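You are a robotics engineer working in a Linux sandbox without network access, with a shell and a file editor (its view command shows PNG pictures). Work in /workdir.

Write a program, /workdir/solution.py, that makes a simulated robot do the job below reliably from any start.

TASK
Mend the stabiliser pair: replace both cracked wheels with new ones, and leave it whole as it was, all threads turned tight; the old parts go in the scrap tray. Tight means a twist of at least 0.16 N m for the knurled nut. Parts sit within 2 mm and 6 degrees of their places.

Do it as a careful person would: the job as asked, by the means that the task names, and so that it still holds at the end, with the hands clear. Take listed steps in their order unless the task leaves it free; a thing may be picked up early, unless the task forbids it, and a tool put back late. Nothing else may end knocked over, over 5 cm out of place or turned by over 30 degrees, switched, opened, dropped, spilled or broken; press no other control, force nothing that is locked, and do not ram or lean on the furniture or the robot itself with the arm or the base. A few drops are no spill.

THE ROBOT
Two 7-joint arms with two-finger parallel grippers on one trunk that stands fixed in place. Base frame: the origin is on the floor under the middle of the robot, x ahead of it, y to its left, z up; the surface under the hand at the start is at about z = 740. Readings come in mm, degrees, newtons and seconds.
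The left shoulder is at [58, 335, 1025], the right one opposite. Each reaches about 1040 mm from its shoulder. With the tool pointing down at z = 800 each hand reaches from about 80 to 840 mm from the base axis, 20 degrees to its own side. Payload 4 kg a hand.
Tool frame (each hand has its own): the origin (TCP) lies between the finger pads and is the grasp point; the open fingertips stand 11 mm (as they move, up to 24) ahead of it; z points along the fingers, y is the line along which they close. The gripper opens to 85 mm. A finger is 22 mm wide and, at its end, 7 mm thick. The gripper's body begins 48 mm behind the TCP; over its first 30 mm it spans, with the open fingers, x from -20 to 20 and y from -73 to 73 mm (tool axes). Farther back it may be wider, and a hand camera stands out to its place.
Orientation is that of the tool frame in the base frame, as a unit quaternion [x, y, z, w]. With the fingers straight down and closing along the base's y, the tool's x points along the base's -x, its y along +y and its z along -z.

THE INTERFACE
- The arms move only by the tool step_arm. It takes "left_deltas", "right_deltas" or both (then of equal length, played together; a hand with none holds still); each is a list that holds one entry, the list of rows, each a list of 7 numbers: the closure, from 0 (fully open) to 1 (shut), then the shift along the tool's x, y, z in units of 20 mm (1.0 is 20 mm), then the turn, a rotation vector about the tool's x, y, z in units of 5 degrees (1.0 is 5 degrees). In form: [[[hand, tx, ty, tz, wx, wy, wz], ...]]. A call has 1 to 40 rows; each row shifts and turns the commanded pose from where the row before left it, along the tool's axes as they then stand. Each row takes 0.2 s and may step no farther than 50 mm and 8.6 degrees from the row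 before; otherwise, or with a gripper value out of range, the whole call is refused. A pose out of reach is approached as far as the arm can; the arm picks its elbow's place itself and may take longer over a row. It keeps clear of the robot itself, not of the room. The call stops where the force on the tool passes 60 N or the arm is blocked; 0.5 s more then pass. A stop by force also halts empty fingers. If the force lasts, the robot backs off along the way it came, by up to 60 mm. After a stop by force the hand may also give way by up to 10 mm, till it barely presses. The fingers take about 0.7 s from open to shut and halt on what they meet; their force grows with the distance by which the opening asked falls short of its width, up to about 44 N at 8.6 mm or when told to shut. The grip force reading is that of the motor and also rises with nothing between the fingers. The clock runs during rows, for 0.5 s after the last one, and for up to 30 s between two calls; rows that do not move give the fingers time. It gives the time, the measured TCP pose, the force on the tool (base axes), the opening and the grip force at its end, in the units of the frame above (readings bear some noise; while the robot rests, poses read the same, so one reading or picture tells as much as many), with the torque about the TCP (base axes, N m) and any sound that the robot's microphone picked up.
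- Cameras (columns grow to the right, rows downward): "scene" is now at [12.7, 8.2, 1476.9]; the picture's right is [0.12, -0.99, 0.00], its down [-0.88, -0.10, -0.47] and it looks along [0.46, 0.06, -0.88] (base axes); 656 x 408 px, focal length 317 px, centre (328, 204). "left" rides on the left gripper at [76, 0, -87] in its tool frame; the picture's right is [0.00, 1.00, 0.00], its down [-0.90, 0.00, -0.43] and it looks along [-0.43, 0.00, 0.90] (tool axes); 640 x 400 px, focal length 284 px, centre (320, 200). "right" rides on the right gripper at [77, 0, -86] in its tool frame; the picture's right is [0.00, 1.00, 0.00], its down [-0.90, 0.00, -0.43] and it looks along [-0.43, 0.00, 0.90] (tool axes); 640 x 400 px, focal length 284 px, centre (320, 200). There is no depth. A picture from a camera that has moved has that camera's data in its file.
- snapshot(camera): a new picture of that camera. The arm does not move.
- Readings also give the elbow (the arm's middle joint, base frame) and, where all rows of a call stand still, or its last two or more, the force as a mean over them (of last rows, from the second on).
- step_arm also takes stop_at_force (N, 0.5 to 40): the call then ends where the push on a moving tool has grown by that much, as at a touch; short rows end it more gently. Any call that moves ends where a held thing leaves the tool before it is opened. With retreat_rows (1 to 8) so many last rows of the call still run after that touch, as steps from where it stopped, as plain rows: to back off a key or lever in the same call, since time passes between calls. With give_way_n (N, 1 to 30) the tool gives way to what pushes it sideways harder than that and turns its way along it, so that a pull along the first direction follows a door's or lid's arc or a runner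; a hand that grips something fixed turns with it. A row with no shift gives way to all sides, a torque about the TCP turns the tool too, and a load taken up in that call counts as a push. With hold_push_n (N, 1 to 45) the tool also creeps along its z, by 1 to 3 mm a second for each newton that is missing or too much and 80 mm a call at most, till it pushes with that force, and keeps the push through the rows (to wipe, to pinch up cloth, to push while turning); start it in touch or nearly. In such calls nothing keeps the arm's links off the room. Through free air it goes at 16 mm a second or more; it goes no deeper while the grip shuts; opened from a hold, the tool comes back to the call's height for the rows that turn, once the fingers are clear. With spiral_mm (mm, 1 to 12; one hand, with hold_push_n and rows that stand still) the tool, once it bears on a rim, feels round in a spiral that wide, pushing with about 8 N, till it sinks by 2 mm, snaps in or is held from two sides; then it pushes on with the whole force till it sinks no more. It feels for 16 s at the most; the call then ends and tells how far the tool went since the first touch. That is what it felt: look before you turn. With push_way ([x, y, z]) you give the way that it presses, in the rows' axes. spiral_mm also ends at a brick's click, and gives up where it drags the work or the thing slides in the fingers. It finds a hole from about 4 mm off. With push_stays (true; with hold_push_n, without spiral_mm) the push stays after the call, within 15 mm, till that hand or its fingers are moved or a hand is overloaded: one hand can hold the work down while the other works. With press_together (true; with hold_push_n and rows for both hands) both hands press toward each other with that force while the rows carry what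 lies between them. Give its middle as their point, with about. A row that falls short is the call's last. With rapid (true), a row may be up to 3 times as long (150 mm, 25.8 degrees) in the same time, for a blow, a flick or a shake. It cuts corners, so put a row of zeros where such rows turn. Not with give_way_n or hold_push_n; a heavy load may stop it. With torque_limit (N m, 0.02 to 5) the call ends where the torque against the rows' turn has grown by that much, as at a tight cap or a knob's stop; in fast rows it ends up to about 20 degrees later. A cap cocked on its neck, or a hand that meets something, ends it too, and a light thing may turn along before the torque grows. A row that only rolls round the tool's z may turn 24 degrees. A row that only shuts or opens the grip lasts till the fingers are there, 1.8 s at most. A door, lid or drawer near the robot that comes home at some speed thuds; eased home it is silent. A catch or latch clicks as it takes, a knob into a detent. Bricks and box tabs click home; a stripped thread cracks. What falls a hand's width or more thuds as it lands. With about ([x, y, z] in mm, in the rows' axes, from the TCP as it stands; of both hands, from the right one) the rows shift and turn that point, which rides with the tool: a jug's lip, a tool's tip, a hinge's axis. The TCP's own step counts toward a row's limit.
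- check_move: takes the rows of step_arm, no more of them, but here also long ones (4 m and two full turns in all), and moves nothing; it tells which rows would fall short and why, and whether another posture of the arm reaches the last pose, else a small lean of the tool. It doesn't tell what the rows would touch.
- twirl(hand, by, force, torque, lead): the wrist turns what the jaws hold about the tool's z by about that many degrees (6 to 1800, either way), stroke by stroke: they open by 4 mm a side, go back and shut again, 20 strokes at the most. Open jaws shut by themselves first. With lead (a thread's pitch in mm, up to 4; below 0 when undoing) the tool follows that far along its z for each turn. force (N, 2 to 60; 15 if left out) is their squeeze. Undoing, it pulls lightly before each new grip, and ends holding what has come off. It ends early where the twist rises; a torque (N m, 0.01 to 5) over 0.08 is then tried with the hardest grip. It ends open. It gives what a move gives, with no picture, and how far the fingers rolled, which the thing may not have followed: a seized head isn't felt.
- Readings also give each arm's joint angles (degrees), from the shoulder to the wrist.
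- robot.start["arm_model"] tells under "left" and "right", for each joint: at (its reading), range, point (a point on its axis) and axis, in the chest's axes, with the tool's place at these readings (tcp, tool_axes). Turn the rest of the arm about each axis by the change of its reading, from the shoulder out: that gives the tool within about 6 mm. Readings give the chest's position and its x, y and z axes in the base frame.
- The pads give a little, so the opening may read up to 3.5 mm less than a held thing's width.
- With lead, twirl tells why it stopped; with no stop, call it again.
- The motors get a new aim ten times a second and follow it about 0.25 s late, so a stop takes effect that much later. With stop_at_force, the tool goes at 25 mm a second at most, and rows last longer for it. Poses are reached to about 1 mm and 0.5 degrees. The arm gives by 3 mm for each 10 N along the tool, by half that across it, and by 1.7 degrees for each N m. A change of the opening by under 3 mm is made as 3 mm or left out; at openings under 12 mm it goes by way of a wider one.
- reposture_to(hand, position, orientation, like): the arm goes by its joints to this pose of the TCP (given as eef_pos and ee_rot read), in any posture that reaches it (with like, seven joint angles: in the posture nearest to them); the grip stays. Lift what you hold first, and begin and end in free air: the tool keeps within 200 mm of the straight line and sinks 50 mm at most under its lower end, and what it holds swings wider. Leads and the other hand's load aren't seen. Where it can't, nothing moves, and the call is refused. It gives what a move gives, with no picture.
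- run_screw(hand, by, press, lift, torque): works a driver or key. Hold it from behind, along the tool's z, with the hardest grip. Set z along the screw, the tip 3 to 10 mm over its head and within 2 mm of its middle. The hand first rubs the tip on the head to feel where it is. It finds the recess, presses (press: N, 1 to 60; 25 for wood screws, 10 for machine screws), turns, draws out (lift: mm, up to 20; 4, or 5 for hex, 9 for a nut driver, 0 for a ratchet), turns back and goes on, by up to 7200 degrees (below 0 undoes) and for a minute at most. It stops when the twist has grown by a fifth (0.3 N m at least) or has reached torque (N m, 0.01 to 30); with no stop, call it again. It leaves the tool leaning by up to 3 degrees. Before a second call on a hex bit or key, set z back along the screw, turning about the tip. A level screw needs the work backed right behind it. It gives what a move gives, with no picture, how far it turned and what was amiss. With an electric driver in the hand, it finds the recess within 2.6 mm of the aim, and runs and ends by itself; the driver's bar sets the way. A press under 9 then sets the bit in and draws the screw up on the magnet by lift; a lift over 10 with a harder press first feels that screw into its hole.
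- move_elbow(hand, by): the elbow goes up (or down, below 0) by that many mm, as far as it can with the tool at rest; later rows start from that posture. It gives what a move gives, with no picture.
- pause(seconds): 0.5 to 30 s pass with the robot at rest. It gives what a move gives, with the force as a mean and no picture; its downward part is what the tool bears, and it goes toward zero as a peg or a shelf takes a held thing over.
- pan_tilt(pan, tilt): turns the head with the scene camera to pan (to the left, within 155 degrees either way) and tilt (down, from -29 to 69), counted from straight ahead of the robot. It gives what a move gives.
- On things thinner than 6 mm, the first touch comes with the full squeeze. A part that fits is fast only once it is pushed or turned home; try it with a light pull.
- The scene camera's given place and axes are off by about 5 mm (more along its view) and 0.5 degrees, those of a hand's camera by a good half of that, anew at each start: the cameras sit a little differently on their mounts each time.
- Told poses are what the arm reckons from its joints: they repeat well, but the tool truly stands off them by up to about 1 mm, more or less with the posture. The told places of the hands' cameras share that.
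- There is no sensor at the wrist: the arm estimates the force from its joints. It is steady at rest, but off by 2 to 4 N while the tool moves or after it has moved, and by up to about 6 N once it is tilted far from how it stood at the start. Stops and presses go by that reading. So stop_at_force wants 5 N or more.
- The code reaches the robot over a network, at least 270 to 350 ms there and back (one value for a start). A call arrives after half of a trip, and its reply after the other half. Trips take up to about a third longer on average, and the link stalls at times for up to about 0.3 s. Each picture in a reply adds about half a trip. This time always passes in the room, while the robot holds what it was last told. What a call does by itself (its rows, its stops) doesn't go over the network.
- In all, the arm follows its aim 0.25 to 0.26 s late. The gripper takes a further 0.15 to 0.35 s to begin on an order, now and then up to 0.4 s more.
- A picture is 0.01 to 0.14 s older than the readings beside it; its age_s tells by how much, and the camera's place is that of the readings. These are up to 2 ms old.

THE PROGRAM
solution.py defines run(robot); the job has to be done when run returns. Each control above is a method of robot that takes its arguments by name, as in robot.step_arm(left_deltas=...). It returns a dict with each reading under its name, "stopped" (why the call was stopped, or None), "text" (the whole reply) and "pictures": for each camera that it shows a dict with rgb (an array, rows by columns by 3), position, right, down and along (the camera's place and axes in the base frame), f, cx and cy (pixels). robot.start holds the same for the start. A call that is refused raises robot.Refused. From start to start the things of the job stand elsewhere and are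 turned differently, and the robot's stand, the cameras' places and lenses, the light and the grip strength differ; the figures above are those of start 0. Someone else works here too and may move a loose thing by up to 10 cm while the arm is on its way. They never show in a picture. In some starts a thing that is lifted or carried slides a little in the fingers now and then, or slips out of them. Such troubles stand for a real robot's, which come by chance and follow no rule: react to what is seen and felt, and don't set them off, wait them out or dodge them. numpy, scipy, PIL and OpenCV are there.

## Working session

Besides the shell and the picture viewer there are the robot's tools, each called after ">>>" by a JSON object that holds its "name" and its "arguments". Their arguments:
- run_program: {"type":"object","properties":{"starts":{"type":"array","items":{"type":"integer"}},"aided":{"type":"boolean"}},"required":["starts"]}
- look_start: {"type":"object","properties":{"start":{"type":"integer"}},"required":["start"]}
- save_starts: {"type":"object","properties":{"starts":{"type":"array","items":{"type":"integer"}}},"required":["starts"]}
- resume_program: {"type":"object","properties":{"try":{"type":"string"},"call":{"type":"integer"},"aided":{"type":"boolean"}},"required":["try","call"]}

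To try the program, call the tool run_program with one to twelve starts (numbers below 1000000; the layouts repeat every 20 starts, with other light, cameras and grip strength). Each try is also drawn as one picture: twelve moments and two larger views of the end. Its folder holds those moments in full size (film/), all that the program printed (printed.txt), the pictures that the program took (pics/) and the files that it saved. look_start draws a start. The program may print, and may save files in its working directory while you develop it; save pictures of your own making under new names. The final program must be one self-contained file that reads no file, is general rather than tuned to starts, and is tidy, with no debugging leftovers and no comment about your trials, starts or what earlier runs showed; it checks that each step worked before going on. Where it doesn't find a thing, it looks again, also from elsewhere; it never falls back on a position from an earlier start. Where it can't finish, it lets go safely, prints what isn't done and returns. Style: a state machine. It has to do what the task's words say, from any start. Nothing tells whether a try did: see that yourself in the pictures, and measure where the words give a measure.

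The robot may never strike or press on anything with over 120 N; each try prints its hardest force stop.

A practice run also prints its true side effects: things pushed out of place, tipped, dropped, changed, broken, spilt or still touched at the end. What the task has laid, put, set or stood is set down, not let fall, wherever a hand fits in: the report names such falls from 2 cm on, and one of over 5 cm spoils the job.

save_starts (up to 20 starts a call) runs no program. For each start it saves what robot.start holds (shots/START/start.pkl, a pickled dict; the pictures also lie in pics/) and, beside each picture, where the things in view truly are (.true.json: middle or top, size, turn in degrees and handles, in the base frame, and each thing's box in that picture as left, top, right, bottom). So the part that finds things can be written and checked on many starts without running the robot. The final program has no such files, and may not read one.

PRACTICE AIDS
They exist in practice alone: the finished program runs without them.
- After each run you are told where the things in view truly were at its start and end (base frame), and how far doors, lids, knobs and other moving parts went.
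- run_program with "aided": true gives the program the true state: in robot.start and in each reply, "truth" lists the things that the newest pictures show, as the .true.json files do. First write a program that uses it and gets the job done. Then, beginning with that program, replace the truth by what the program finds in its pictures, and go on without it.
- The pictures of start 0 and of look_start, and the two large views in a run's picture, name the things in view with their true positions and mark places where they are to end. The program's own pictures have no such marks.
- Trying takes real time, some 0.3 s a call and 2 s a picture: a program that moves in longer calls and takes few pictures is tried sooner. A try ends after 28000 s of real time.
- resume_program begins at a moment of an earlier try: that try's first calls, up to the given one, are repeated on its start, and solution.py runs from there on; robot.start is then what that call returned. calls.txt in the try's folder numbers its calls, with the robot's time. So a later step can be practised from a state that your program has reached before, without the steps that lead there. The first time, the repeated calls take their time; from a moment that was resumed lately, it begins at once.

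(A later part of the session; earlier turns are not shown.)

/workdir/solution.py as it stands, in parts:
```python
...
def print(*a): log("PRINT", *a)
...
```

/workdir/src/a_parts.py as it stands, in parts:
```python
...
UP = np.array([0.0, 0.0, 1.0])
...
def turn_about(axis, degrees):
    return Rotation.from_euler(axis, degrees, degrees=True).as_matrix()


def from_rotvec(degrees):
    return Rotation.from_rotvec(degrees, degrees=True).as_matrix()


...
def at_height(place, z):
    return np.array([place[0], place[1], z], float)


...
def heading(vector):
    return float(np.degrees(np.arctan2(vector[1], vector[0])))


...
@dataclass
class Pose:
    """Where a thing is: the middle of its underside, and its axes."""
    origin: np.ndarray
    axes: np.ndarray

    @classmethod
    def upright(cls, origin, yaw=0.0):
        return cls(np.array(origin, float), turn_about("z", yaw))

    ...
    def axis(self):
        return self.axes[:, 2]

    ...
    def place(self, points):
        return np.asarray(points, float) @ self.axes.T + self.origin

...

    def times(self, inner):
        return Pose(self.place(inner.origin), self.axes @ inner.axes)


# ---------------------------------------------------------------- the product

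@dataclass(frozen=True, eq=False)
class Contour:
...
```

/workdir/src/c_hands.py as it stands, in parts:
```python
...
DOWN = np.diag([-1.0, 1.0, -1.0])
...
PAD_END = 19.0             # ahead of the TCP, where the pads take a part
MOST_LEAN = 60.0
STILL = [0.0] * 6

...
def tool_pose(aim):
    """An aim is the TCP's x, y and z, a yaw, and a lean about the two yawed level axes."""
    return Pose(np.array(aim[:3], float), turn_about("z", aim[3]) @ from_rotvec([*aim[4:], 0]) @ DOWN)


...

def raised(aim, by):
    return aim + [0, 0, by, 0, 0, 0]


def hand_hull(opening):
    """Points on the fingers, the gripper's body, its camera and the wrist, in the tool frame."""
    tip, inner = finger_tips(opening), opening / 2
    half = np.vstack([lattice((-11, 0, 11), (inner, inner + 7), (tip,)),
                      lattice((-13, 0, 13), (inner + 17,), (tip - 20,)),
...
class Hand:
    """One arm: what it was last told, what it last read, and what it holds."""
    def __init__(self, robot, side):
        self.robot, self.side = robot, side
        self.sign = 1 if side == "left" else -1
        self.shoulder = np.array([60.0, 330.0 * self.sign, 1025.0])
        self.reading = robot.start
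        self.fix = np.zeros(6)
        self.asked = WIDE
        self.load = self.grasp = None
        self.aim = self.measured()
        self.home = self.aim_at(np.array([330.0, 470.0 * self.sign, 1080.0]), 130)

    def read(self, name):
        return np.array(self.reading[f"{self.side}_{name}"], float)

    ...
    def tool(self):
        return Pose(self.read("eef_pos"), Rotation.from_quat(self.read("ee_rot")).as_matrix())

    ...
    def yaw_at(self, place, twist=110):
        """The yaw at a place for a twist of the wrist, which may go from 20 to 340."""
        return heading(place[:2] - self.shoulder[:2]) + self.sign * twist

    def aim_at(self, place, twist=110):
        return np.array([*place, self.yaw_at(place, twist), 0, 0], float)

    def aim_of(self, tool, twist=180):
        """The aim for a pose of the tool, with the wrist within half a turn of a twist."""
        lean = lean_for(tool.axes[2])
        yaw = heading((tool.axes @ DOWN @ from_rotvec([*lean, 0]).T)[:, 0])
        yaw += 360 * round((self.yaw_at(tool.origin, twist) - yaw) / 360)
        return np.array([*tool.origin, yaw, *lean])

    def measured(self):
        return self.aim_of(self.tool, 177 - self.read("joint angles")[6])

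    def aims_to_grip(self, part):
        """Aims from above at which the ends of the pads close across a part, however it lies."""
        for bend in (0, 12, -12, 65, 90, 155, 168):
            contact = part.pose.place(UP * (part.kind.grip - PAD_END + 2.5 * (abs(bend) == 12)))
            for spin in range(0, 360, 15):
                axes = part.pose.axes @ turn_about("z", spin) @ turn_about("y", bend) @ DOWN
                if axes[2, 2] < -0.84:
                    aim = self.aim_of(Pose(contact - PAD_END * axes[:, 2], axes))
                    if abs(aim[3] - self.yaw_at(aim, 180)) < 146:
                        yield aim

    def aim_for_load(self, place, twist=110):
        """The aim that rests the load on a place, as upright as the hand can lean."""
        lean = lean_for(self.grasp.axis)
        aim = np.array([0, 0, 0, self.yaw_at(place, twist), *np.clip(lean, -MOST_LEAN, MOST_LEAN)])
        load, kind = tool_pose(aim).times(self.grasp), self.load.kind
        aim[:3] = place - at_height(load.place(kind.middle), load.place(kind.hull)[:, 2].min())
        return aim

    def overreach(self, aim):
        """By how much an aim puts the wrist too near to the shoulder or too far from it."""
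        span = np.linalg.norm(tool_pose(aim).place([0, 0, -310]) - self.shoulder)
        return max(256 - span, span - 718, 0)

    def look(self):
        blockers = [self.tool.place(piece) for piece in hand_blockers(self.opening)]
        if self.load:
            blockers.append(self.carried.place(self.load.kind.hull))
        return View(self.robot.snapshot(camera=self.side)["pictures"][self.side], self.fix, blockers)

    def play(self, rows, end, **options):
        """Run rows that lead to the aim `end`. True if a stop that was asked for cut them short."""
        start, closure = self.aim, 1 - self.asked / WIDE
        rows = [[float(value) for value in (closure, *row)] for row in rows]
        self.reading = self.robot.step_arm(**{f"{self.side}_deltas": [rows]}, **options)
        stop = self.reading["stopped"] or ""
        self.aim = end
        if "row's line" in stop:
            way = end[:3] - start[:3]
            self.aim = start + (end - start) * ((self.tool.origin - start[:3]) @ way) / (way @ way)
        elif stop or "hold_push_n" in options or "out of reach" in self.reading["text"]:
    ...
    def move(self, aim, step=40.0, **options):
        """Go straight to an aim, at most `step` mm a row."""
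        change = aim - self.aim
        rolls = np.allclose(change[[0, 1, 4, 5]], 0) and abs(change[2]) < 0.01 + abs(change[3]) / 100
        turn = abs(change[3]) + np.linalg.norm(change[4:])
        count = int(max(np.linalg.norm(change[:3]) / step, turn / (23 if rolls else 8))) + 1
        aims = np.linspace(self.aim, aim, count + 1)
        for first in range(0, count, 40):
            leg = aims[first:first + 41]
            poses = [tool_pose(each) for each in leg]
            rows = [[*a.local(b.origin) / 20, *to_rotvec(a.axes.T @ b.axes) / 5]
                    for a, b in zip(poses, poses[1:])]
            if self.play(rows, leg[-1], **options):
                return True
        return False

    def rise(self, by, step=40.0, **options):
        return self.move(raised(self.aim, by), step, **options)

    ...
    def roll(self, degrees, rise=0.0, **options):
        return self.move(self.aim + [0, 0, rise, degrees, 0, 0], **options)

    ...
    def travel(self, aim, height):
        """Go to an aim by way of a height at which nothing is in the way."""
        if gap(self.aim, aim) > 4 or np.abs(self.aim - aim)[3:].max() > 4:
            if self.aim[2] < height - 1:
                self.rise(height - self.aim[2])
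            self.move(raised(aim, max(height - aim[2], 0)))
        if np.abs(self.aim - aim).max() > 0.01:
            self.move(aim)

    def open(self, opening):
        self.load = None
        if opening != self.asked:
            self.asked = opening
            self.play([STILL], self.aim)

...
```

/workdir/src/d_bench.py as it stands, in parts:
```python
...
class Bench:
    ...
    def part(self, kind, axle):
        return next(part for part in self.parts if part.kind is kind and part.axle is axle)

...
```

```bash
cd /workdir && sed -n 795,845p runs/013_start9/log.txt | cut -c1-330; grep -n " l n" runs/013_start9/log.txt | head -40 | cut -c1-170
```

```text
 585 t1242 r n16 c0.34 d[0.0, 0.0, 45.0] w0 {'stop_at_force': 7.0} p [593.9, 84.9, 822.5] F [2.3, 0.4, 1.1] T 0.1 o 56.4 q7 83.0  
 586 t1243 r n1 c0.34 d[-0.4, 0.1, -0.1] w0  p [594.1, 84.9, 822.9] F [2.6, 0.2, 1.1] T 0.1 o 56.4 q7 83.0  
 587 t1245 r n1 c1.00 d[0.0, 0.0, 0.0] w0  p [594.7, 84.9, 822.7] F [1.7, 0.4, 1.7] T 0.16 o 35.6 q7 82.7  
== LIFT scrap the cracked wheel of the left axle t 1245.0
 588 t1249 r n17 c1.00 d[0.0, 0.0, -82.0] w0 {'stop_at_force': 25} p [594.6, 84.4, 904.9] F [0.8, -0.3, -1.6] T 0.09 o 35.6 q7 80.0  
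== SCRAP scrap the cracked wheel of the left axle t 1249.2
 589 t1250 r n1 c1.00 d[0.0, 0.0, -10.0] w0  p [594.3, 84.4, 914.3] F [-0.5, 1.0, -1.5] T 0.05 o 35.6 q7 79.4  
 590 t1253 r n11 c1.00 d[-428.1, -56.3, -0.1] w37  p [520.8, -348.8, 914.0] F [2.5, 1.7, -0.7] T 0.03 o 35.6 q7 101.9  
 591 t1255 r n3 c1.00 d[-0.0, 0.0, 82.0] w0  p [521.0, -349.4, 832.3] F [2.3, 0.6, -1.5] T 0.05 o 35.6 q7 107.3  
 592 t1259 r n17 c1.00 d[-0.0, 0.0, 50.0] w0 {'stop_at_force': 7.0} p [521.8, -348.3, 790.0] F [1.1, -0.1, 1.1] T 0.19 o 35.6 q7 109.7 the force on the tool changed by 
 593 t1261 r n1 c0.39 d[0.0, 0.0, 0.0] w0  p [521.8, -348.3, 790.0] F [0.8, 0.2, 0.7] T 0.18 o 51.6 q7 109.7  
 594 t1262 r n5 c0.39 d[0.0, 0.0, -60.0] w0  p [521.9, -348.5, 850.6] F [0.8, 1.3, -0.9] T 0.09 o 51.6 q7 105.2  
 595 t1262 snapshot {'camera': 'right'}
    SEEN scrap cracked wheel True q 0.96 shift [-0.3, 0.3] at [521.3, -348.5, 763.7] tilt 0
 596 t1264 r n2 c0.39 d[0.0, 0.0, -41.7] w0  p [520.7, -348.5, 891.8] F [2.0, 0.8, -0.7] T 0.06 o 51.6 q7 101.7  
 597 t1267 r n8 c0.39 d[-212.7, -59.7, -188.3] w45  p [329.3, -469.0, 1079.1] F [0.9, 1.8, 0.2] T 0.14 o 51.6 q7 70.0  
 598 t1268 pan_tilt {'pan': 5.4, 'tilt': 53.2}
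 599 t1268 snapshot {'camera': 'scene'}
== CHOOSE fit the new wheel of the right axle t 1267.9
== SEARCH fit the new wheel of the right axle t 1267.9
 600 t1272 l n11 c0.00 d[365.3, -149.2, 109.7] w49  p [705.1, 319.2, 971.6] F [0.2, 0.1, 0.5] T -0.01 o 85.2 q7 47.9  
 601 t1272 snapshot {'camera': 'left'}
 602 t1276 l n6 c0.00 d[0.0, 0.0, 0.0] w-130  p [704.2, 319.4, 971.3] F [-0.3, 0.5, -0.7] T 0.12 o 85.2 q7 -77.1  
 603 t1276 snapshot {'camera': 'left'}
    rest new wheel spot [703.9, 312.2, 762.1] q 1.02 at [700.5, 313.6, 760.8] tilt 0
    FOUND new wheel  at [700.4, 313.6, 759.7] tilt 0
== CHOOSE fit the new wheel of the right axle t 1275.5
== GRIP fit the new wheel of the right axle t 1275.5
 604 t1281 l n17 c0.00 d[-4.0, 0.5, 78.6] w134  p [698.3, 317.8, 893.6] F [0.5, -0.3, 1.1] T 0.14 o 85.2 q7 46.1  
 605 t1282 l n2 c0.00 d[0.0, 0.0, 45.0] w0  p [697.6, 318.2, 848.9] F [-0.4, -0.7, 1.0] T 0.06 o 85.2 q7 44.2  
 606 t1284 l n1 c0.34 d[0.0, 0.0, 0.0] w0  p [697.3, 317.8, 848.5] F [-0.2, -0.7, 1.0] T 0.09 o 56.0 q7 44.2  
 607 t1284 snapshot {'camera': 'left'}
    SEEN grip new wheel True q 1.0 shift [-0.1, -0.4] at [700.3, 313.3, 759.7] tilt 0
 608 t1285 l n1 c0.34 d[0.3, 0.2, 15.0] w0  p [697.7, 317.9, 833.1] F [0.0, -0.1, 0.0] T 0.17 o 56.0 q7 43.6  
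 609 t1289 l n16 c0.34 d[0.0, 0.0, 45.0] w0 {'stop_at_force': 7.0} p [697.2, 316.7, 788.3] F [1.3, -0.5, 1.4] T 0.12 o 56.0 q7 42.1  
 610 t1290 l n1 c0.34 d[4.1, -2.0, 1.6] w1  p [700.2, 313.7, 786.9] F [0.1, -0.5, 0.5] T 0.08 o 56.0 q7 43.3  
 611 t1292 l n1 c1.00 d[0.0, 0.0, 0.0] w0  p [700.1, 313.0, 787.9] F [-0.3, -0.8, 0.2] T 0.08 o 35.6 q7 43.0  
== LIFT fit the new wheel of the right axle t 1292.3
 612 t1294 l n2 c1.00 d[0.0, 0.0, -15.0] w0  p [700.4, 313.4, 802.8] F [-0.6, -0.6, -2.4] T 0.05 o 35.6 q7 43.5  
== SLIDE_ON fit the new wheel of the right axle t 1293.5
 613 t1295 l n3 c1.00 d[0.0, 0.0, -113.0] w0  p [700.0, 313.7, 915.5] F [0.5, 0.2, -1.1] T 0.05 o 35.6 q7 48.2  
 614 t1297 l n11 c1.00 d[393.2, 104.8, -0.1] w33  p [644.2, 104.4, 916.3] F [-0.3, -0.4, -0.7] T 0.01 o 35.6 q7 41.1  ['left hand out of reach, approached as far as the arm can: row 6 (row 6: joint 1 at its end (1 is at the shoulder); short by 8.0 mm and 1.0 degrees)']
PRINT Slide_on: the left arm did not get where it was sent.
== RECOVER fit the new wheel of the right axle t 1297.2
== PARK fit the new wheel of the right axle t 1297.2
 615 t1299 l n4 c1.00 d[-124.0, -15.1, -0.0] w-13  p [653.9, 229.1, 915.5] F [-0.1, -0.6, -0.8] T 0.06 o 35.6 q7 35.7  
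 616 t1299 snapshot {'camera': 'left'}
 617 t1301 l n3 c1.00 d[0.0, 0.0, 86.0] w0  p [653.7, 229.2, 829.4] F [-0.4, -0.8, -0.4] T 0.03 o 35.6 q7 32.2  
 618 t1305 l n17 c1.00 d[0.0, 0.0, 50.0] w0 {'stop_at_force': 7.0} p [654.9, 229.6, 787.6] F [0.3, -0.4, 1.5] T 0.14 o 35.6 q7 31.2 the force on the tool changed by 
 619 t1306 l n1 c0.39 d[0.0, 0.0, 0.0] w0  p [653.7, 229.5, 787.6] F [-0.1, -0.7, 0.9] T 0.19 o 52.0 q7 31.0  
 620 t1308 l n5 c0.39 d[-0.0, 0.0, -60.0] w0  p [654.1, 229.7, 848.1] F [-0.2, -1.0, -0.5] T 0.03 o 52.0 q7 32.9  
2: 1 t1 l n1 c0.00 d[-0.1, -0.1, -34.8] w0  p [495.7, 223.0, 1080.4] F [0.7, 0.6, -1.3] T 0.09 o 85.2 q7 156.7  
3: 2 t6 l n20 c0.00 d[-139.6, 160.8, -0.2] w-157  p [329.9, 471.4, 1079.8] F [0.5, -0.9, 0.0] T 0.1 o 85.2 q7 50.7  
8: 6 t16 l n14 c0.00 d[37.8, 466.8, 107.4] w-101  p [587.0, 1.8, 971.4] F [0.5, 0.8, 0.2] T 0.04 o 85.2 q7 -103.7  
10: 8 t20 l n10 c0.00 d[0.0, 0.0, 60.0] w75  p [586.8, 2.7, 911.0] F [-0.4, -0.1, 0.7] T 0.1 o 85.2 q7 -34.4  
12: 10 t23 l n10 c0.00 d[0.0, 0.0, -60.0] w75  p [587.6, 2.9, 972.2] F [1.1, -0.3, -1.4] T 0.13 o 85.2 q7 34.7  
14: 12 t26 l n10 c0.00 d[0.0, 0.0, 60.0] w75  p [587.2, 2.5, 911.2] F [0.5, 0.2, -0.5] T 0.14 o 85.2 q7 102.5  
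16: 14 t29 l n7 c0.00 d[-66.6, 45.9, 10.0] w-52  p [587.1, 86.8, 902.0] F [0.6, -2.1, -0.8] T 0.2 o 85.2 q7 60.6  
18: 16 t32 l n5 c0.00 d[164.4, -29.4, 0.0] w13  p [587.7, -80.9, 902.1] F [0.0, -0.5, -1.3] T 0.09 o 85.2 q7 63.6  
21: 18 t36 l n1 c1.00 d[0.0, 0.0, 0.0] w0  p [586.7, -81.0, 902.0] F [0.9, -0.6, -1.2] T 0.13 o 0.0 q7 63.5  
22: 19 t37 l n1 c1.00 d[1.0, -8.1, 4.6] w-0  p [593.8, -84.2, 896.9] F [0.1, 0.2, 0.4] T 0.18 o 0.0 q7 64.1  
23: 20 t39 l n11 c1.00 d[0.0, 0.0, 31.6] w0 {'stop_at_force': 6.0} p [594.5, -84.9, 881.8] F [-0.4, 0.8, 1.9] T 0.18 o 0.0 q7 63.9 the force on the tool changed by 
24: 21 t40 l n1 c1.00 d[0.0, 0.0, -10.2] w0  p [594.0, -85.0, 891.4] F [-0.5, -0.8, -1.4] T 0.11 o 0.0 q7 64.0  
25: 22 t43 l n5 c1.00 d[-165.4, 36.7, -6.0] w-13  p [594.8, 84.2, 898.1] F [0.9, -0.1, -1.0] T 0.15 o 0.0 q7 60.6  
26: 23 t45 l n11 c1.00 d[0.0, 0.0, 31.6] w0 {'stop_at_force': 6.0} p [594.9, 84.5, 881.8] F [0.3, -1.0, 1.8] T 0.12 o 0.0 q7 60.4 the force on the tool changed by 
28: 24 t47 l n1 c1.00 d[0.0, 0.0, -9.9] w0  p [595.0, 85.3, 891.3] F [0.4, -1.0, -1.6] T 0.1 o 0.0 q7 60.6  
29: 25 t51 l n13 c1.00 d[-435.3, 44.8, -188.3] w-72  p [330.6, 470.4, 1080.8] F [1.1, -0.9, 0.0] T 0.1 o 0.0 q7 50.3  
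315: 237 t501 l n10 c1.00 d[329.0, 15.7, 188.3] w64  p [532.9, 189.7, 893.4] F [-0.4, -1.2, -0.9] T 0.09 o 0.0 q7 61.1  
316: 238 t503 l n1 c1.00 d[0.0, 0.0, 2.8] w0  p [532.9, 188.3, 889.7] F [-0.3, -0.5, 0.6] T 0.18 o 0.0 q7 60.9  
317: 239 t505 l n1 c0.00 d[0.0, 0.0, 0.0] w0  p [532.9, 188.3, 890.2] F [-0.6, -0.8, -0.3] T 0.18 o 85.2 q7 60.9  
319: 241 t506 l n1 c0.00 d[0.0, 0.0, -2.8] w0  p [532.6, 188.5, 892.6] F [-1.0, -0.5, -0.8] T 0.1 o 85.2 q7 60.9  
320: 242 t509 l n6 c0.00 d[0.0, 0.0, 0.0] w-130  p [532.4, 187.9, 893.4] F [-0.1, 0.2, 0.1] T 0.16 o 85.2 q7 -13.0  
321: 243 t510 l n1 c0.00 d[0.0, 0.0, 2.8] w0  p [532.7, 189.0, 890.1] F [0.9, -0.1, -0.1] T 0.08 o 85.2 q7 -12.8  
324: 245 t512 l n1 c0.00 d[0.0, 0.0, -2.8] w0  p [533.1, 188.9, 893.3] F [0.8, 0.1, -1.6] T 0.06 o 85.2 q7 -13.1  
325: 246 t516 l n9 c0.00 d[0.0, 0.0, 0.0] w190  p [533.3, 189.0, 893.6] F [0.5, -0.8, 0.1] T 0.05 o 85.2 q7 91.8  
326: 247 t517 l n1 c0.00 d[0.0, 0.0, 2.7] w0  p [533.1, 188.5, 890.1] F [0.9, -0.9, 0.6] T 0.18 o 85.2 q7 91.5  
328: 249 t518 l n1 c0.00 d[0.0, 0.0, -2.7] w0  p [532.8, 188.6, 892.5] F [0.2, -0.4, -0.7] T 0.14 o 85.2 q7 91.7  
329: 250 t522 l n11 c0.00 d[0.0, 0.0, 0.0] w-250  p [533.0, 187.8, 892.7] F [0.6, -0.5, 0.6] T 0.08 o 85.2 q7 -77.5  
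330: 251 t523 l n1 c0.00 d[0.0, 0.0, 2.8] w0  p [532.9, 188.3, 889.9] F [-0.2, -0.7, -0.2] T 0.17 o 85.2 q7 -77.2  
332: 253 t525 l n1 c0.00 d[0.0, 0.0, -2.8] w0  p [532.7, 188.5, 893.6] F [-0.1, -1.2, 0.2] T 0.15 o 85.2 q7 -77.4  
333: 254 t531 l n25 c0.00 d[30.9, 30.0, 0.0] w192  p [594.4, 149.6, 893.2] F [-0.9, -0.9, -0.2] T 0.12 o 85.2 q7 85.3  
334: 255 t532 l n1 c0.00 d[0.0, 0.0, 2.7] w0  p [593.8, 149.3, 890.1] F [0.9, -1.0, 1.3] T 0.21 o 85.2 q7 85.4  
336: 257 t533 l n1 c0.00 d[0.0, 0.0, -2.7] w0  p [593.4, 149.8, 893.1] F [0.2, -1.2, 0.4] T 0.1 o 85.2 q7 85.3  
337: 258 t536 l n6 c0.00 d[0.0, 0.0, 0.0] w-130  p [594.1, 149.3, 892.7] F [0.7, -0.4, 0.2] T 0.05 o 85.2 q7 -22.6  
338: 259 t537 l n1 c0.00 d[0.0, 0.0, 2.8] w0  p [593.4, 149.3, 890.2] F [1.4, -0.8, -0.9] T 0.2 o 85.2 q7 -22.4  
347: 261 t542 l n1 c0.00 d[0.0, 0.0, -2.8] w0  p [593.7, 149.8, 892.9] F [1.2, -0.5, -1.1] T 0.1 o 85.2 q7 -22.5  
348: 262 t545 l n12 c0.00 d[-181.9, -350.0, -188.3] w64  p [329.0, 470.6, 1080.8] F [1.0, -1.8, -0.1] T 0.07 o 85.2 q7 64.1  
366: 273 t574 l n10 c0.00 d[331.6, 14.6, 188.3] w64  p [536.0, 188.0, 895.5] F [-0.4, -1.3, 0.2] T 0.05 o 85.2 q7 34.6  
367: 274 t576 l n1 c0.00 d[0.0, 0.0, 2.8] w0  p [536.0, 187.6, 892.3] F [0.2, -0.6, 0.2] T 0.05 o 85.2 q7 34.4  
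369: 276 t577 l n1 c0.00 d[0.0, 0.0, -2.8] w0  p [537.2, 187.7, 895.2] F [0.5, 0.4, 0.2] T 0.07 o 85.2 q7 34.6  
370: 277 t580 l n6 c0.00 d[0.0, 0.0, 0.0] w-130  p [536.2, 187.5, 894.7] F [0.4, 0.8, 0.4] T 0.05 o 85.2 q7 -73.6  
```

```bash
cd /workdir && cat > w/x1.py <<'E'

def run(robot):
    f=open("log.txt","w")
    h=Hand(robot,"left")
    def show(tag): print(tag,h.reading["time_s"],h.read("eef_pos").round(),h.read("joint angles").round(),h.read("elbow").round(),file=f,flush=True)
    home=h.aim_at(np.array([440.,470,1010]),130)
    h.travel(home,1080); show("home")
    w=h.aim_at(np.array([480.,120,950]),25)
    h.travel(w,950); show("work")
    for rate in (23,15,8):
        for d in (300,-300,300,-300):
            n=int(300/rate)+1
            h.play([[0,0,0,0,0,-d/n/5]]*n,h.aim+[0,0,0,d,0,0]); show(f"roll {rate} {d}")
    h.roll(130); show("fast130")
    h.reading=robot.move_elbow(hand="left",by=200); show("elbow up"); print(h.reading["text"][-300:],file=f)
    for p,t in (((280,300,915),110),((250,330,915),250),((440,470,1010),130),((330,470,1080),130),((600,0,915),110),((260,200,900),60),((600,-85,915),110),((440,470,1010),130)):
        try: h.travel(h.aim_at(np.array(p,float),t),915)
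        except Mishap as e: print(e,h.reading["text"][-300:],file=f)
        show(f"to {p} {t}")
    h.reading=robot.reposture_to(hand="left",position=list(h.read("eef_pos")),orientation=list(h.read("ee_rot")),like=[-20,15,0,90,0,70,50]); show("repost"); print(h.reading["text"][-300:],file=f)
    for t in (60,90,120,240,270,300):
        for p in ((300,150,900),(460,85,900)):
            a=h.aim_at(np.array(p,float),t); h.travel(a,900)
            for lean in (30,-60,0):
                try: h.move(np.append(a[:5],lean))
                except Mishap as e: print(e,h.reading["text"][-200:],file=f)
                show(f"lean {p} {t} {lean} camz {h.tool.axes[2,0]:.2f}")
E
cat src/a_parts.py src/b_vision.py src/c_hands.py w/x1.py > solution.py
```

```text
(no output)
```

>>> {"name": "run_program", "arguments": {"starts": [9], "aided": true}}

```text
start 9: the program ran to its end; ended at 239 s after 77 calls; force stops 0; side effects: none; picture: runs/014_start9/film.png
truly, at the start (base frame, mm): new red wheel middle [502.0, 398.0, 760.0], turned 91.0 degrees; axle collar middle [595.0, 85.0, 821.0], turned -90.0 degrees; new red wheel middle [701.0, 314.0, 760.0], turned 113.0 degrees; axle collar middle [595.0, -85.0, 821.0], turned -90.0 degrees; knurled nut middle [595.0, 85.0, 832.0], turned -90.0 degrees; end cap middle [595.0, 85.0, 848.0], turned -90.0 degrees; knurled nut middle [595.0, -85.0, 832.0], turned -90.0 degrees; end cap middle [595.0, -85.0, 848.0], turned -90.0 degrees; cracked wheel middle [595.0, 85.0, 796.0], turned -90.0 degrees; cracked wheel middle [595.0, -85.0, 796.0], turned -90.0 degrees; scrap tray top [582.0, -329.0, 744.0], turned -75.0 degrees; scrap tray middle [582.0, -329.0, 758.0], turned -75.0 degrees
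truly, at the end (base frame, mm): new red wheel middle [502.0, 398.0, 760.0], turned 91.0 degrees; axle collar middle [595.0, 85.0, 821.0], turned -90.0 degrees; new red wheel middle [701.0, 314.0, 760.0], turned 113.0 degrees; axle collar middle [595.0, -85.0, 821.0], turned -90.0 degrees; knurled nut middle [595.0, 85.0, 832.0], turned -90.0 degrees; end cap middle [595.0, 85.0, 848.0], turned -90.0 degrees; knurled nut middle [595.0, -85.0, 832.0], turned -90.0 degrees; end cap middle [595.0, -85.0, 848.0], turned -90.0 degrees; cracked wheel middle [595.0, 85.0, 796.0], turned -90.0 degrees; cracked wheel middle [595.0, -85.0, 796.0], turned -90.0 degrees; scrap tray top [582.0, -329.0, 744.0], turned -75.0 degrees; scrap tray middle [582.0, -329.0, 758.0], turned -75.0 degrees
```

```bash
cd /workdir && cut -c1-200 runs/014_start9/log.txt | sed -E 's/\. +/ /g; s/\.\]/]/g; s/\[ +/[/g; s/ +/ /g'
```

```text
home 6.7 [440 470 1010] [-19 15 2 95 -0 69 51] [163 371 1431]
work 11.4 [480 120 949] [3 32 -36 89 20 66 138] [278 324 1385]
roll 23 300 16.6 [480 120 949] [71 56 94 92 -56 92 -96] [188 -0 1253]
roll 23 -300 21.5 [480 121 949] [-14 56 -86 89 56 88 108] [392 424 1266]
roll 23 300 26.4 [480 120 949] [71 53 89 92 -53 88 -98] [182 15 1276]
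roll 23 -300 31.5 [480 120 950] [-13 52 -80 89 51 83 112] [374 416 1291]
roll 15 300 36.8 [480 120 950] [58 33 51 92 -27 68 -121] [188 137 1377]
roll 15 -300 42.3 [480 121 949] [-7 39 -57 89 34 71 126] [316 370 1357]
roll 15 300 47.7 [480 121 949] [61 35 57 92 -31 70 -117] [185 119 1367]
roll 15 -300 53.1 [480 120 949] [-6 38 -56 89 33 71 127] [313 367 1359]
roll 8 300 61.5 [480 121 949] [39 27 20 91 -10 64 -136] [213 212 1398]
roll 8 -300 70.0 [480 121 949] [-6 38 -55 89 32 71 127] [312 367 1360]
roll 8 300 78.4 [480 120 950] [38 27 18 91 -9 64 -137] [214 215 1399]
roll 8 -300 86.8 [480 121 949] [-6 38 -56 89 32 70 127] [311 367 1361]
fast130 89.3 [480 120 949] [58 32 49 91 -26 68 48] [189 140 1377]
elbow up 91.0 [480 120 949] [48 29 33 91 -16 65 40] [202 182 1392]
e: [0.03, 0.14, -0.01]
right_grip_width: 85.2
right_gripper_force: 0.1
right_joint angles: [-2.7, 15.4, -36.4, 78.2, 9.1, 89.2, 147.2]
right_elbow: [168.0, -341.8, 1431.0]
chest position: [-0.1, -0.1, 1024.7]
chest axes: [[1.0, 0.0, 0.0], [0.0, 1.0, 0.0], [0.0, 0.0, 1.0]]
head pan, tilt: [5.4, 53.2]
to (280, 300, 915) 110 93.3 [280 300 914] [40 -1 32 136 1 45 69] [59 339 1446]
to (250, 330, 915) 250 98.0 [250 330 914] [24 -6 22 140 3 45 -74] [24 352 1444]
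to (440, 470, 1010) 130 101.4 [440 471 1009] [7 17 36 96 -10 70 61] [186 321 1426]
to (330, 470, 1080) 130 103.0 [329 470 1079] [10 -2 37 102 1 80 49] [48 339 1445]
to (600, 0, 915) 110 106.8 [600 0 914] [34 51 8 52 -6 78 73] [332 149 1290]
to (260, 200, 900) 60 110.9 [260 200 899] [27 4 -6 134 1 42 120] [91 320 1444]
to (600, -85, 915) 110 115.3 [600 -85 914] [39 61 5 30 -5 90 72] [352 104 1227]
to (440, 470, 1010) 130 119.1 [440 471 1008] [2 16 30 97 -9 70 60] [179 332 1428]
repost 121.8 [440 471 1009] [-24 16 -5 95 1 69 50] [160 382 1430]
e: [0.09, 0.14, -0.07]
right_grip_width: 85.2
right_gripper_force: 0.1
right_joint angles: [-2.7, 15.4, -36.4, 78.2, 9.1, 89.2, 147.2]
right_elbow: [168.0, -341.8, 1431.0]
chest position: [-0.1, -0.1, 1024.7]
chest axes: [[1.0, 0.0, 0.0], [0.0, 1.0, 0.0], [0.0, 0.0, 1.0]]
head pan, tilt: [5.4, 53.2]
lean (300, 150, 900) 60 30 camz 0.50 127.6 [300 150 899] [-13 34 -43 110 -1 63 129] [285 389 1376]
lean (300, 150, 900) 60 -60 camz -0.87 131.2 [299 150 899] [85 37 -9 137 64 68 4] [89 82 1363]
lean (300, 150, 900) 60 0 camz -0.01 134.0 [299 150 899] [3 15 -40 125 14 44 104] [168 331 1432]
lean (460, 85, 900) 60 30 camz 0.50 137.7 [459 86 900] [-3 51 -41 76 5 78 119] [382 355 1294]
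lean (460, 85, 900) 60 -60 camz -0.87 141.0 [459 85 900] [64 41 -4 115 74 67 26] [188 83 1341]
lean (460, 85, 900) 60 0 camz -0.00 143.4 [460 85 899] [10 34 -33 94 21 57 102] [291 294 1375]
lean (300, 150, 900) 90 30 camz 0.50 148.4 [299 151 899] [-26 29 -48 122 -10 48 115] [236 425 1395]
lean (300, 150, 900) 90 -60 camz -0.86 151.7 [300 150 899] [72 42 -10 115 45 81 12] [154 67 1340]
lean (300, 150, 900) 90 0 camz -0.00 154.1 [300 150 899] [9 14 -32 125 11 43 78] [157 320 1434]
lean (460, 85, 900) 90 30 camz 0.50 157.6 [459 84 900] [-11 43 -41 92 -3 58 101] [338 393 1334]
lean (460, 85, 900) 90 -60 camz -0.87 160.8 [460 86 899] [60 51 -3 87 51 86 34] [232 50 1288]
lean (460, 85, 900) 90 0 camz -0.00 163.2 [459 85 899] [14 33 -26 95 17 56 75] [279 281 1381]
lean (300, 150, 900) 120 30 camz 0.50 166.8 [298 151 899] [-38 22 -54 134 -25 31 105] [174 428 1418]
lean (300, 150, 900) 120 -60 camz -0.87 170.3 [300 150 899] [58 48 -11 97 32 94 11] [228 67 1307]
lean (300, 150, 900) 120 0 camz 0.00 172.8 [299 150 898] [17 13 -23 125 7 43 52] [149 309 1436]
lean (460, 85, 900) 120 30 camz 0.50 176.3 [459 85 900] [-15 34 -40 108 -13 36 83] [285 397 1374]
the left arm did not get where it was sent ]
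left joints allow a turn about the tool's z of: [160.0, -80.0]
chest position: [-0.1, -0.1, 1024.7]
chest axes: [[1.0, -0.0001, 0.0], [0.0001, 1.0, 0.0], [0.0, 0.0, 1.0]]
head pan, tilt: [5.4, 53.2]
lean (460, 85, 900) 120 -60 camz -0.41 178.7 [459 86 900] [38 41 -9 81 24 78 36] [281 166 1343]
lean (460, 85, 900) 120 0 camz -0.00 180.3 [460 84 900] [20 32 -18 94 11 56 50] [268 262 1384]
lean (300, 150, 900) 240 30 camz 0.50 186.1 [300 150 900] [90 13 27 136 41 38 -121] [65 230 1434]
lean (300, 150, 900) 240 -60 camz -0.87 189.7 [301 150 901] [8 47 -2 97 -26 91 -19] [368 295 1310]
lean (300, 150, 900) 240 0 camz -0.00 192.2 [300 151 900] [40 11 4 125 -1 44 -58] [128 281 1437]
lean (460, 85, 900) 240 30 camz 0.50 195.7 [460 85 900] [70 30 28 109 25 39 -94] [138 134 1389]
lean (460, 85, 900) 240 -60 camz -0.87 198.9 [460 85 900] [8 64 -7 57 -31 107 -38] [434 285 1213]
lean (460, 85, 900) 240 0 camz 0.00 201.4 [460 85 900] [37 30 8 95 -5 55 -55] [232 209 1389]
lean (300, 150, 900) 270 30 camz 0.50 204.9 [300 151 900] [84 21 26 123 24 52 -129] [82 176 1416]
lean (300, 150, 900) 270 -60 camz -0.87 208.3 [301 151 900] [-7 41 -2 115 -40 76 -19] [333 367 1342]
lean (300, 150, 900) 270 0 camz -0.00 210.8 [300 151 900] [48 11 14 126 -4 43 -84] [119 272 1437]
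lean (460, 85, 900) 270 30 camz 0.50 214.3 [460 85 900] [67 38 28 93 14 59 -110] [166 91 1355]
lean (460, 85, 900) 270 -60 camz -0.87 217.6 [460 85 900] [-2 52 -7 86 -45 83 -39] [390 348 1286]
lean (460, 85, 900) 270 0 camz -0.01 220.2 [460 85 900] [40 30 14 95 -9 56 -81] [226 195 1387]
lean (300, 150, 900) 300 30 camz 0.50 223.6 [301 150 900] [76 28 28 112 10 64 -138] [113 136 1395]
lean (300, 150, 900) 300 -60 camz -0.87 227.2 [300 151 900] [-20 36 -3 137 -61 62 -8] [289 418 1367]
lean (300, 150, 900) 300 0 camz 0.00 230.0 [300 150 900] [56 11 23 126 -6 44 -112] [113 262 1437]
lean (460, 85, 900) 300 30 camz 0.39 233.5 [460 85 900] [59 42 30 82 0 73 -123] [211 88 1334]
lean (460, 85, 900) 300 -60 camz -0.86 236.5 [460 85 901] [-14 43 -16 114 -66 56 -32] [334 404 1336]
lean (460, 85, 900) 300 0 camz 0.00 239.1 [461 85 900] [46 31 22 96 -13 56 -108] [216 179 1385]
```

```bash
cd /workdir && cp -r src src_bak_013 && python - <<'E'
import re
def sub(path, old, new):
    s=open(path).read(); assert s.count(old)==1,(path,old[:60],s.count(old)); open(path,'w').write(s.replace(old,new))
c='src/c_hands.py'
sub(c,'''MOST_LEAN = 60.0
''','''MOST_LEAN = 60.0           # with the camera up; half as much with the camera down
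EASY_POSTURE = [-20, 15, 0, 95, 0, 70, 50]
''')
sub(c,'''def raised(aim, by):
    return aim + [0, 0, by, 0, 0, 0]
''','''def raised(aim, by):
    return aim + [0, 0, by, 0, 0, 0]


def righted(aim):
    """An aim with no more lean than suits a long move."""
    return np.append(aim[:4], np.clip(aim[4:], -12, 12))
''')
sub(c,"np.array([330.0, 470.0 * self.sign, 1080.0])","np.array([440.0, 470.0 * self.sign, 1010.0])")
s=open(c).read()
a=s.index("    def aims_to_grip"); b=s.index("    def look(self)")
s=s[:a]+'''    def aims_to_grip(self, part):
        """Aims from above at which the pads close across a part, each with a cost.

        The bend is the angle between the fingers and the part's axis. It is costly if a part that
        is held so cannot be put down any more upright than it lay.
        """
        for bend, shift, cost in ((0, 0, 0), (12, 2.5, 0), (-12, 2.5, 0), (45, 0, 0), (90, 0, 0),
                                  (135, 0, 0), (150, -5, 0), (180, -1, 400), (-90, 0, 400)):
            contact = part.pose.place(UP * (part.kind.grip - PAD_END + shift))
            for spin in range(0, 360, 15):
                axes = part.pose.axes @ turn_about("z", spin) @ turn_about("y", bend) @ DOWN
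                if axes[2, 2] < -0.84:
                    aim = self.aim_of(Pose(contact - PAD_END * axes[:, 2], axes))
                    if abs(aim[3] - self.yaw_at(aim, 180)) < 150:
                        yield aim, cost

    def aim_for_load(self, place, twist=110):
        """The aim that rests the load on a place: so that it ends upright, or else on a side or face."""
        bend = np.degrees(np.arctan2(self.grasp.axis[0], -self.grasp.axis[2]))
        tilt = 0 if -25 < bend < 95 else 90 * np.ceil((bend - MOST_LEAN - 5) / 90)
        aim = np.array([0, 0, 0, self.yaw_at(place, twist), 0, min(bend - tilt, MOST_LEAN)])
        load, kind = tool_pose(aim).times(self.grasp), self.load.kind
        aim[:3] = place - at_height(load.place(kind.middle), load.place(kind.hull)[:, 2].min())
        return aim

    def overreach(self, aim):
        """By how much an aim asks too much of the elbow or of the wrist."""
        tool = tool_pose(aim)
        way = tool.place([0, 0, -310]) - self.shoulder
        span = np.linalg.norm(way)
        droop = np.degrees(np.arccos(np.clip((span ** 2 + 314 ** 2 - 420 ** 2) / (2 * span * 314), -1, 1)))
        forearm = from_rotvec(turn_about("z", heading(way))[:, 1] * droop) @ way / span
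        kink = np.degrees(np.arccos(np.clip(forearm @ tool.axis, -1, 1)))
        return max(256 - span, span - 718, kink - 108, 15 - kink, 0)

    @property
    def contorted(self):
        return abs(self.read("joint angles")[2]) > 75

    def ease(self):
        """In free air, bring the elbow back up."""
        self.reading = self.robot.reposture_to(
            hand=self.side, position=self.read("eef_pos").tolist(),
            orientation=self.read("ee_rot").tolist(), like=EASY_POSTURE)
        self.aim = self.measured()

'''+s[b:]
open(c,'w').write(s)
sub(c,'''        rolls = np.allclose(change[[0, 1, 4, 5]], 0) and abs(change[2]) < 0.01 + abs(change[3]) / 100
        turn = abs(change[3]) + np.linalg.norm(change[4:])
        count = int(max(np.linalg.norm(change[:3]) / step, turn / (23 if rolls else 8))) + 1
''','''        turn = abs(change[3]) + np.linalg.norm(change[4:])
        count = int(np.ceil(max(np.linalg.norm(change[:3]) / step, turn / 8.2) - 1e-3))
''')
sub(c,'''            if self.aim[2] < height - 1:
                self.rise(height - self.aim[2])
            self.move(raised(aim, max(height - aim[2], 0)))
        if np.abs(self.aim - aim).max() > 0.01:
            self.move(aim)
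''','''            if self.aim[2] < height - 1:
                self.rise(height - self.aim[2])
            above = raised(aim, max(height - aim[2], 0))
            for each in (righted(self.aim), righted(above), above):
                self.move(each)
        self.move(aim)
''')
a='src/a_parts.py'
sub(a,'''    def times(self, inner):
        return Pose(self.place(inner.origin), self.axes @ inner.axes)
''','''    def times(self, inner):
        return Pose(self.place(inner.origin), self.axes @ inner.axes)

    def inverted(self, height):
        """The pose of a thing of some height that fills the same room the other way up."""
        return Pose(self.place(UP * height), self.axes * [-1, 1, -1])
''') if 'class Pose' in open(a).read() else print('Pose elsewhere')
E
grep -n "class Pose" src/*.py; grep -n "def resting_pose" src/*.py
```

```text
src/a_parts.py:60:class Pose:
src/b_vision.py:198:def resting_pose(views, kind, middle):
src/z_dev.py:46:def resting_pose(views, kind, middle):
```

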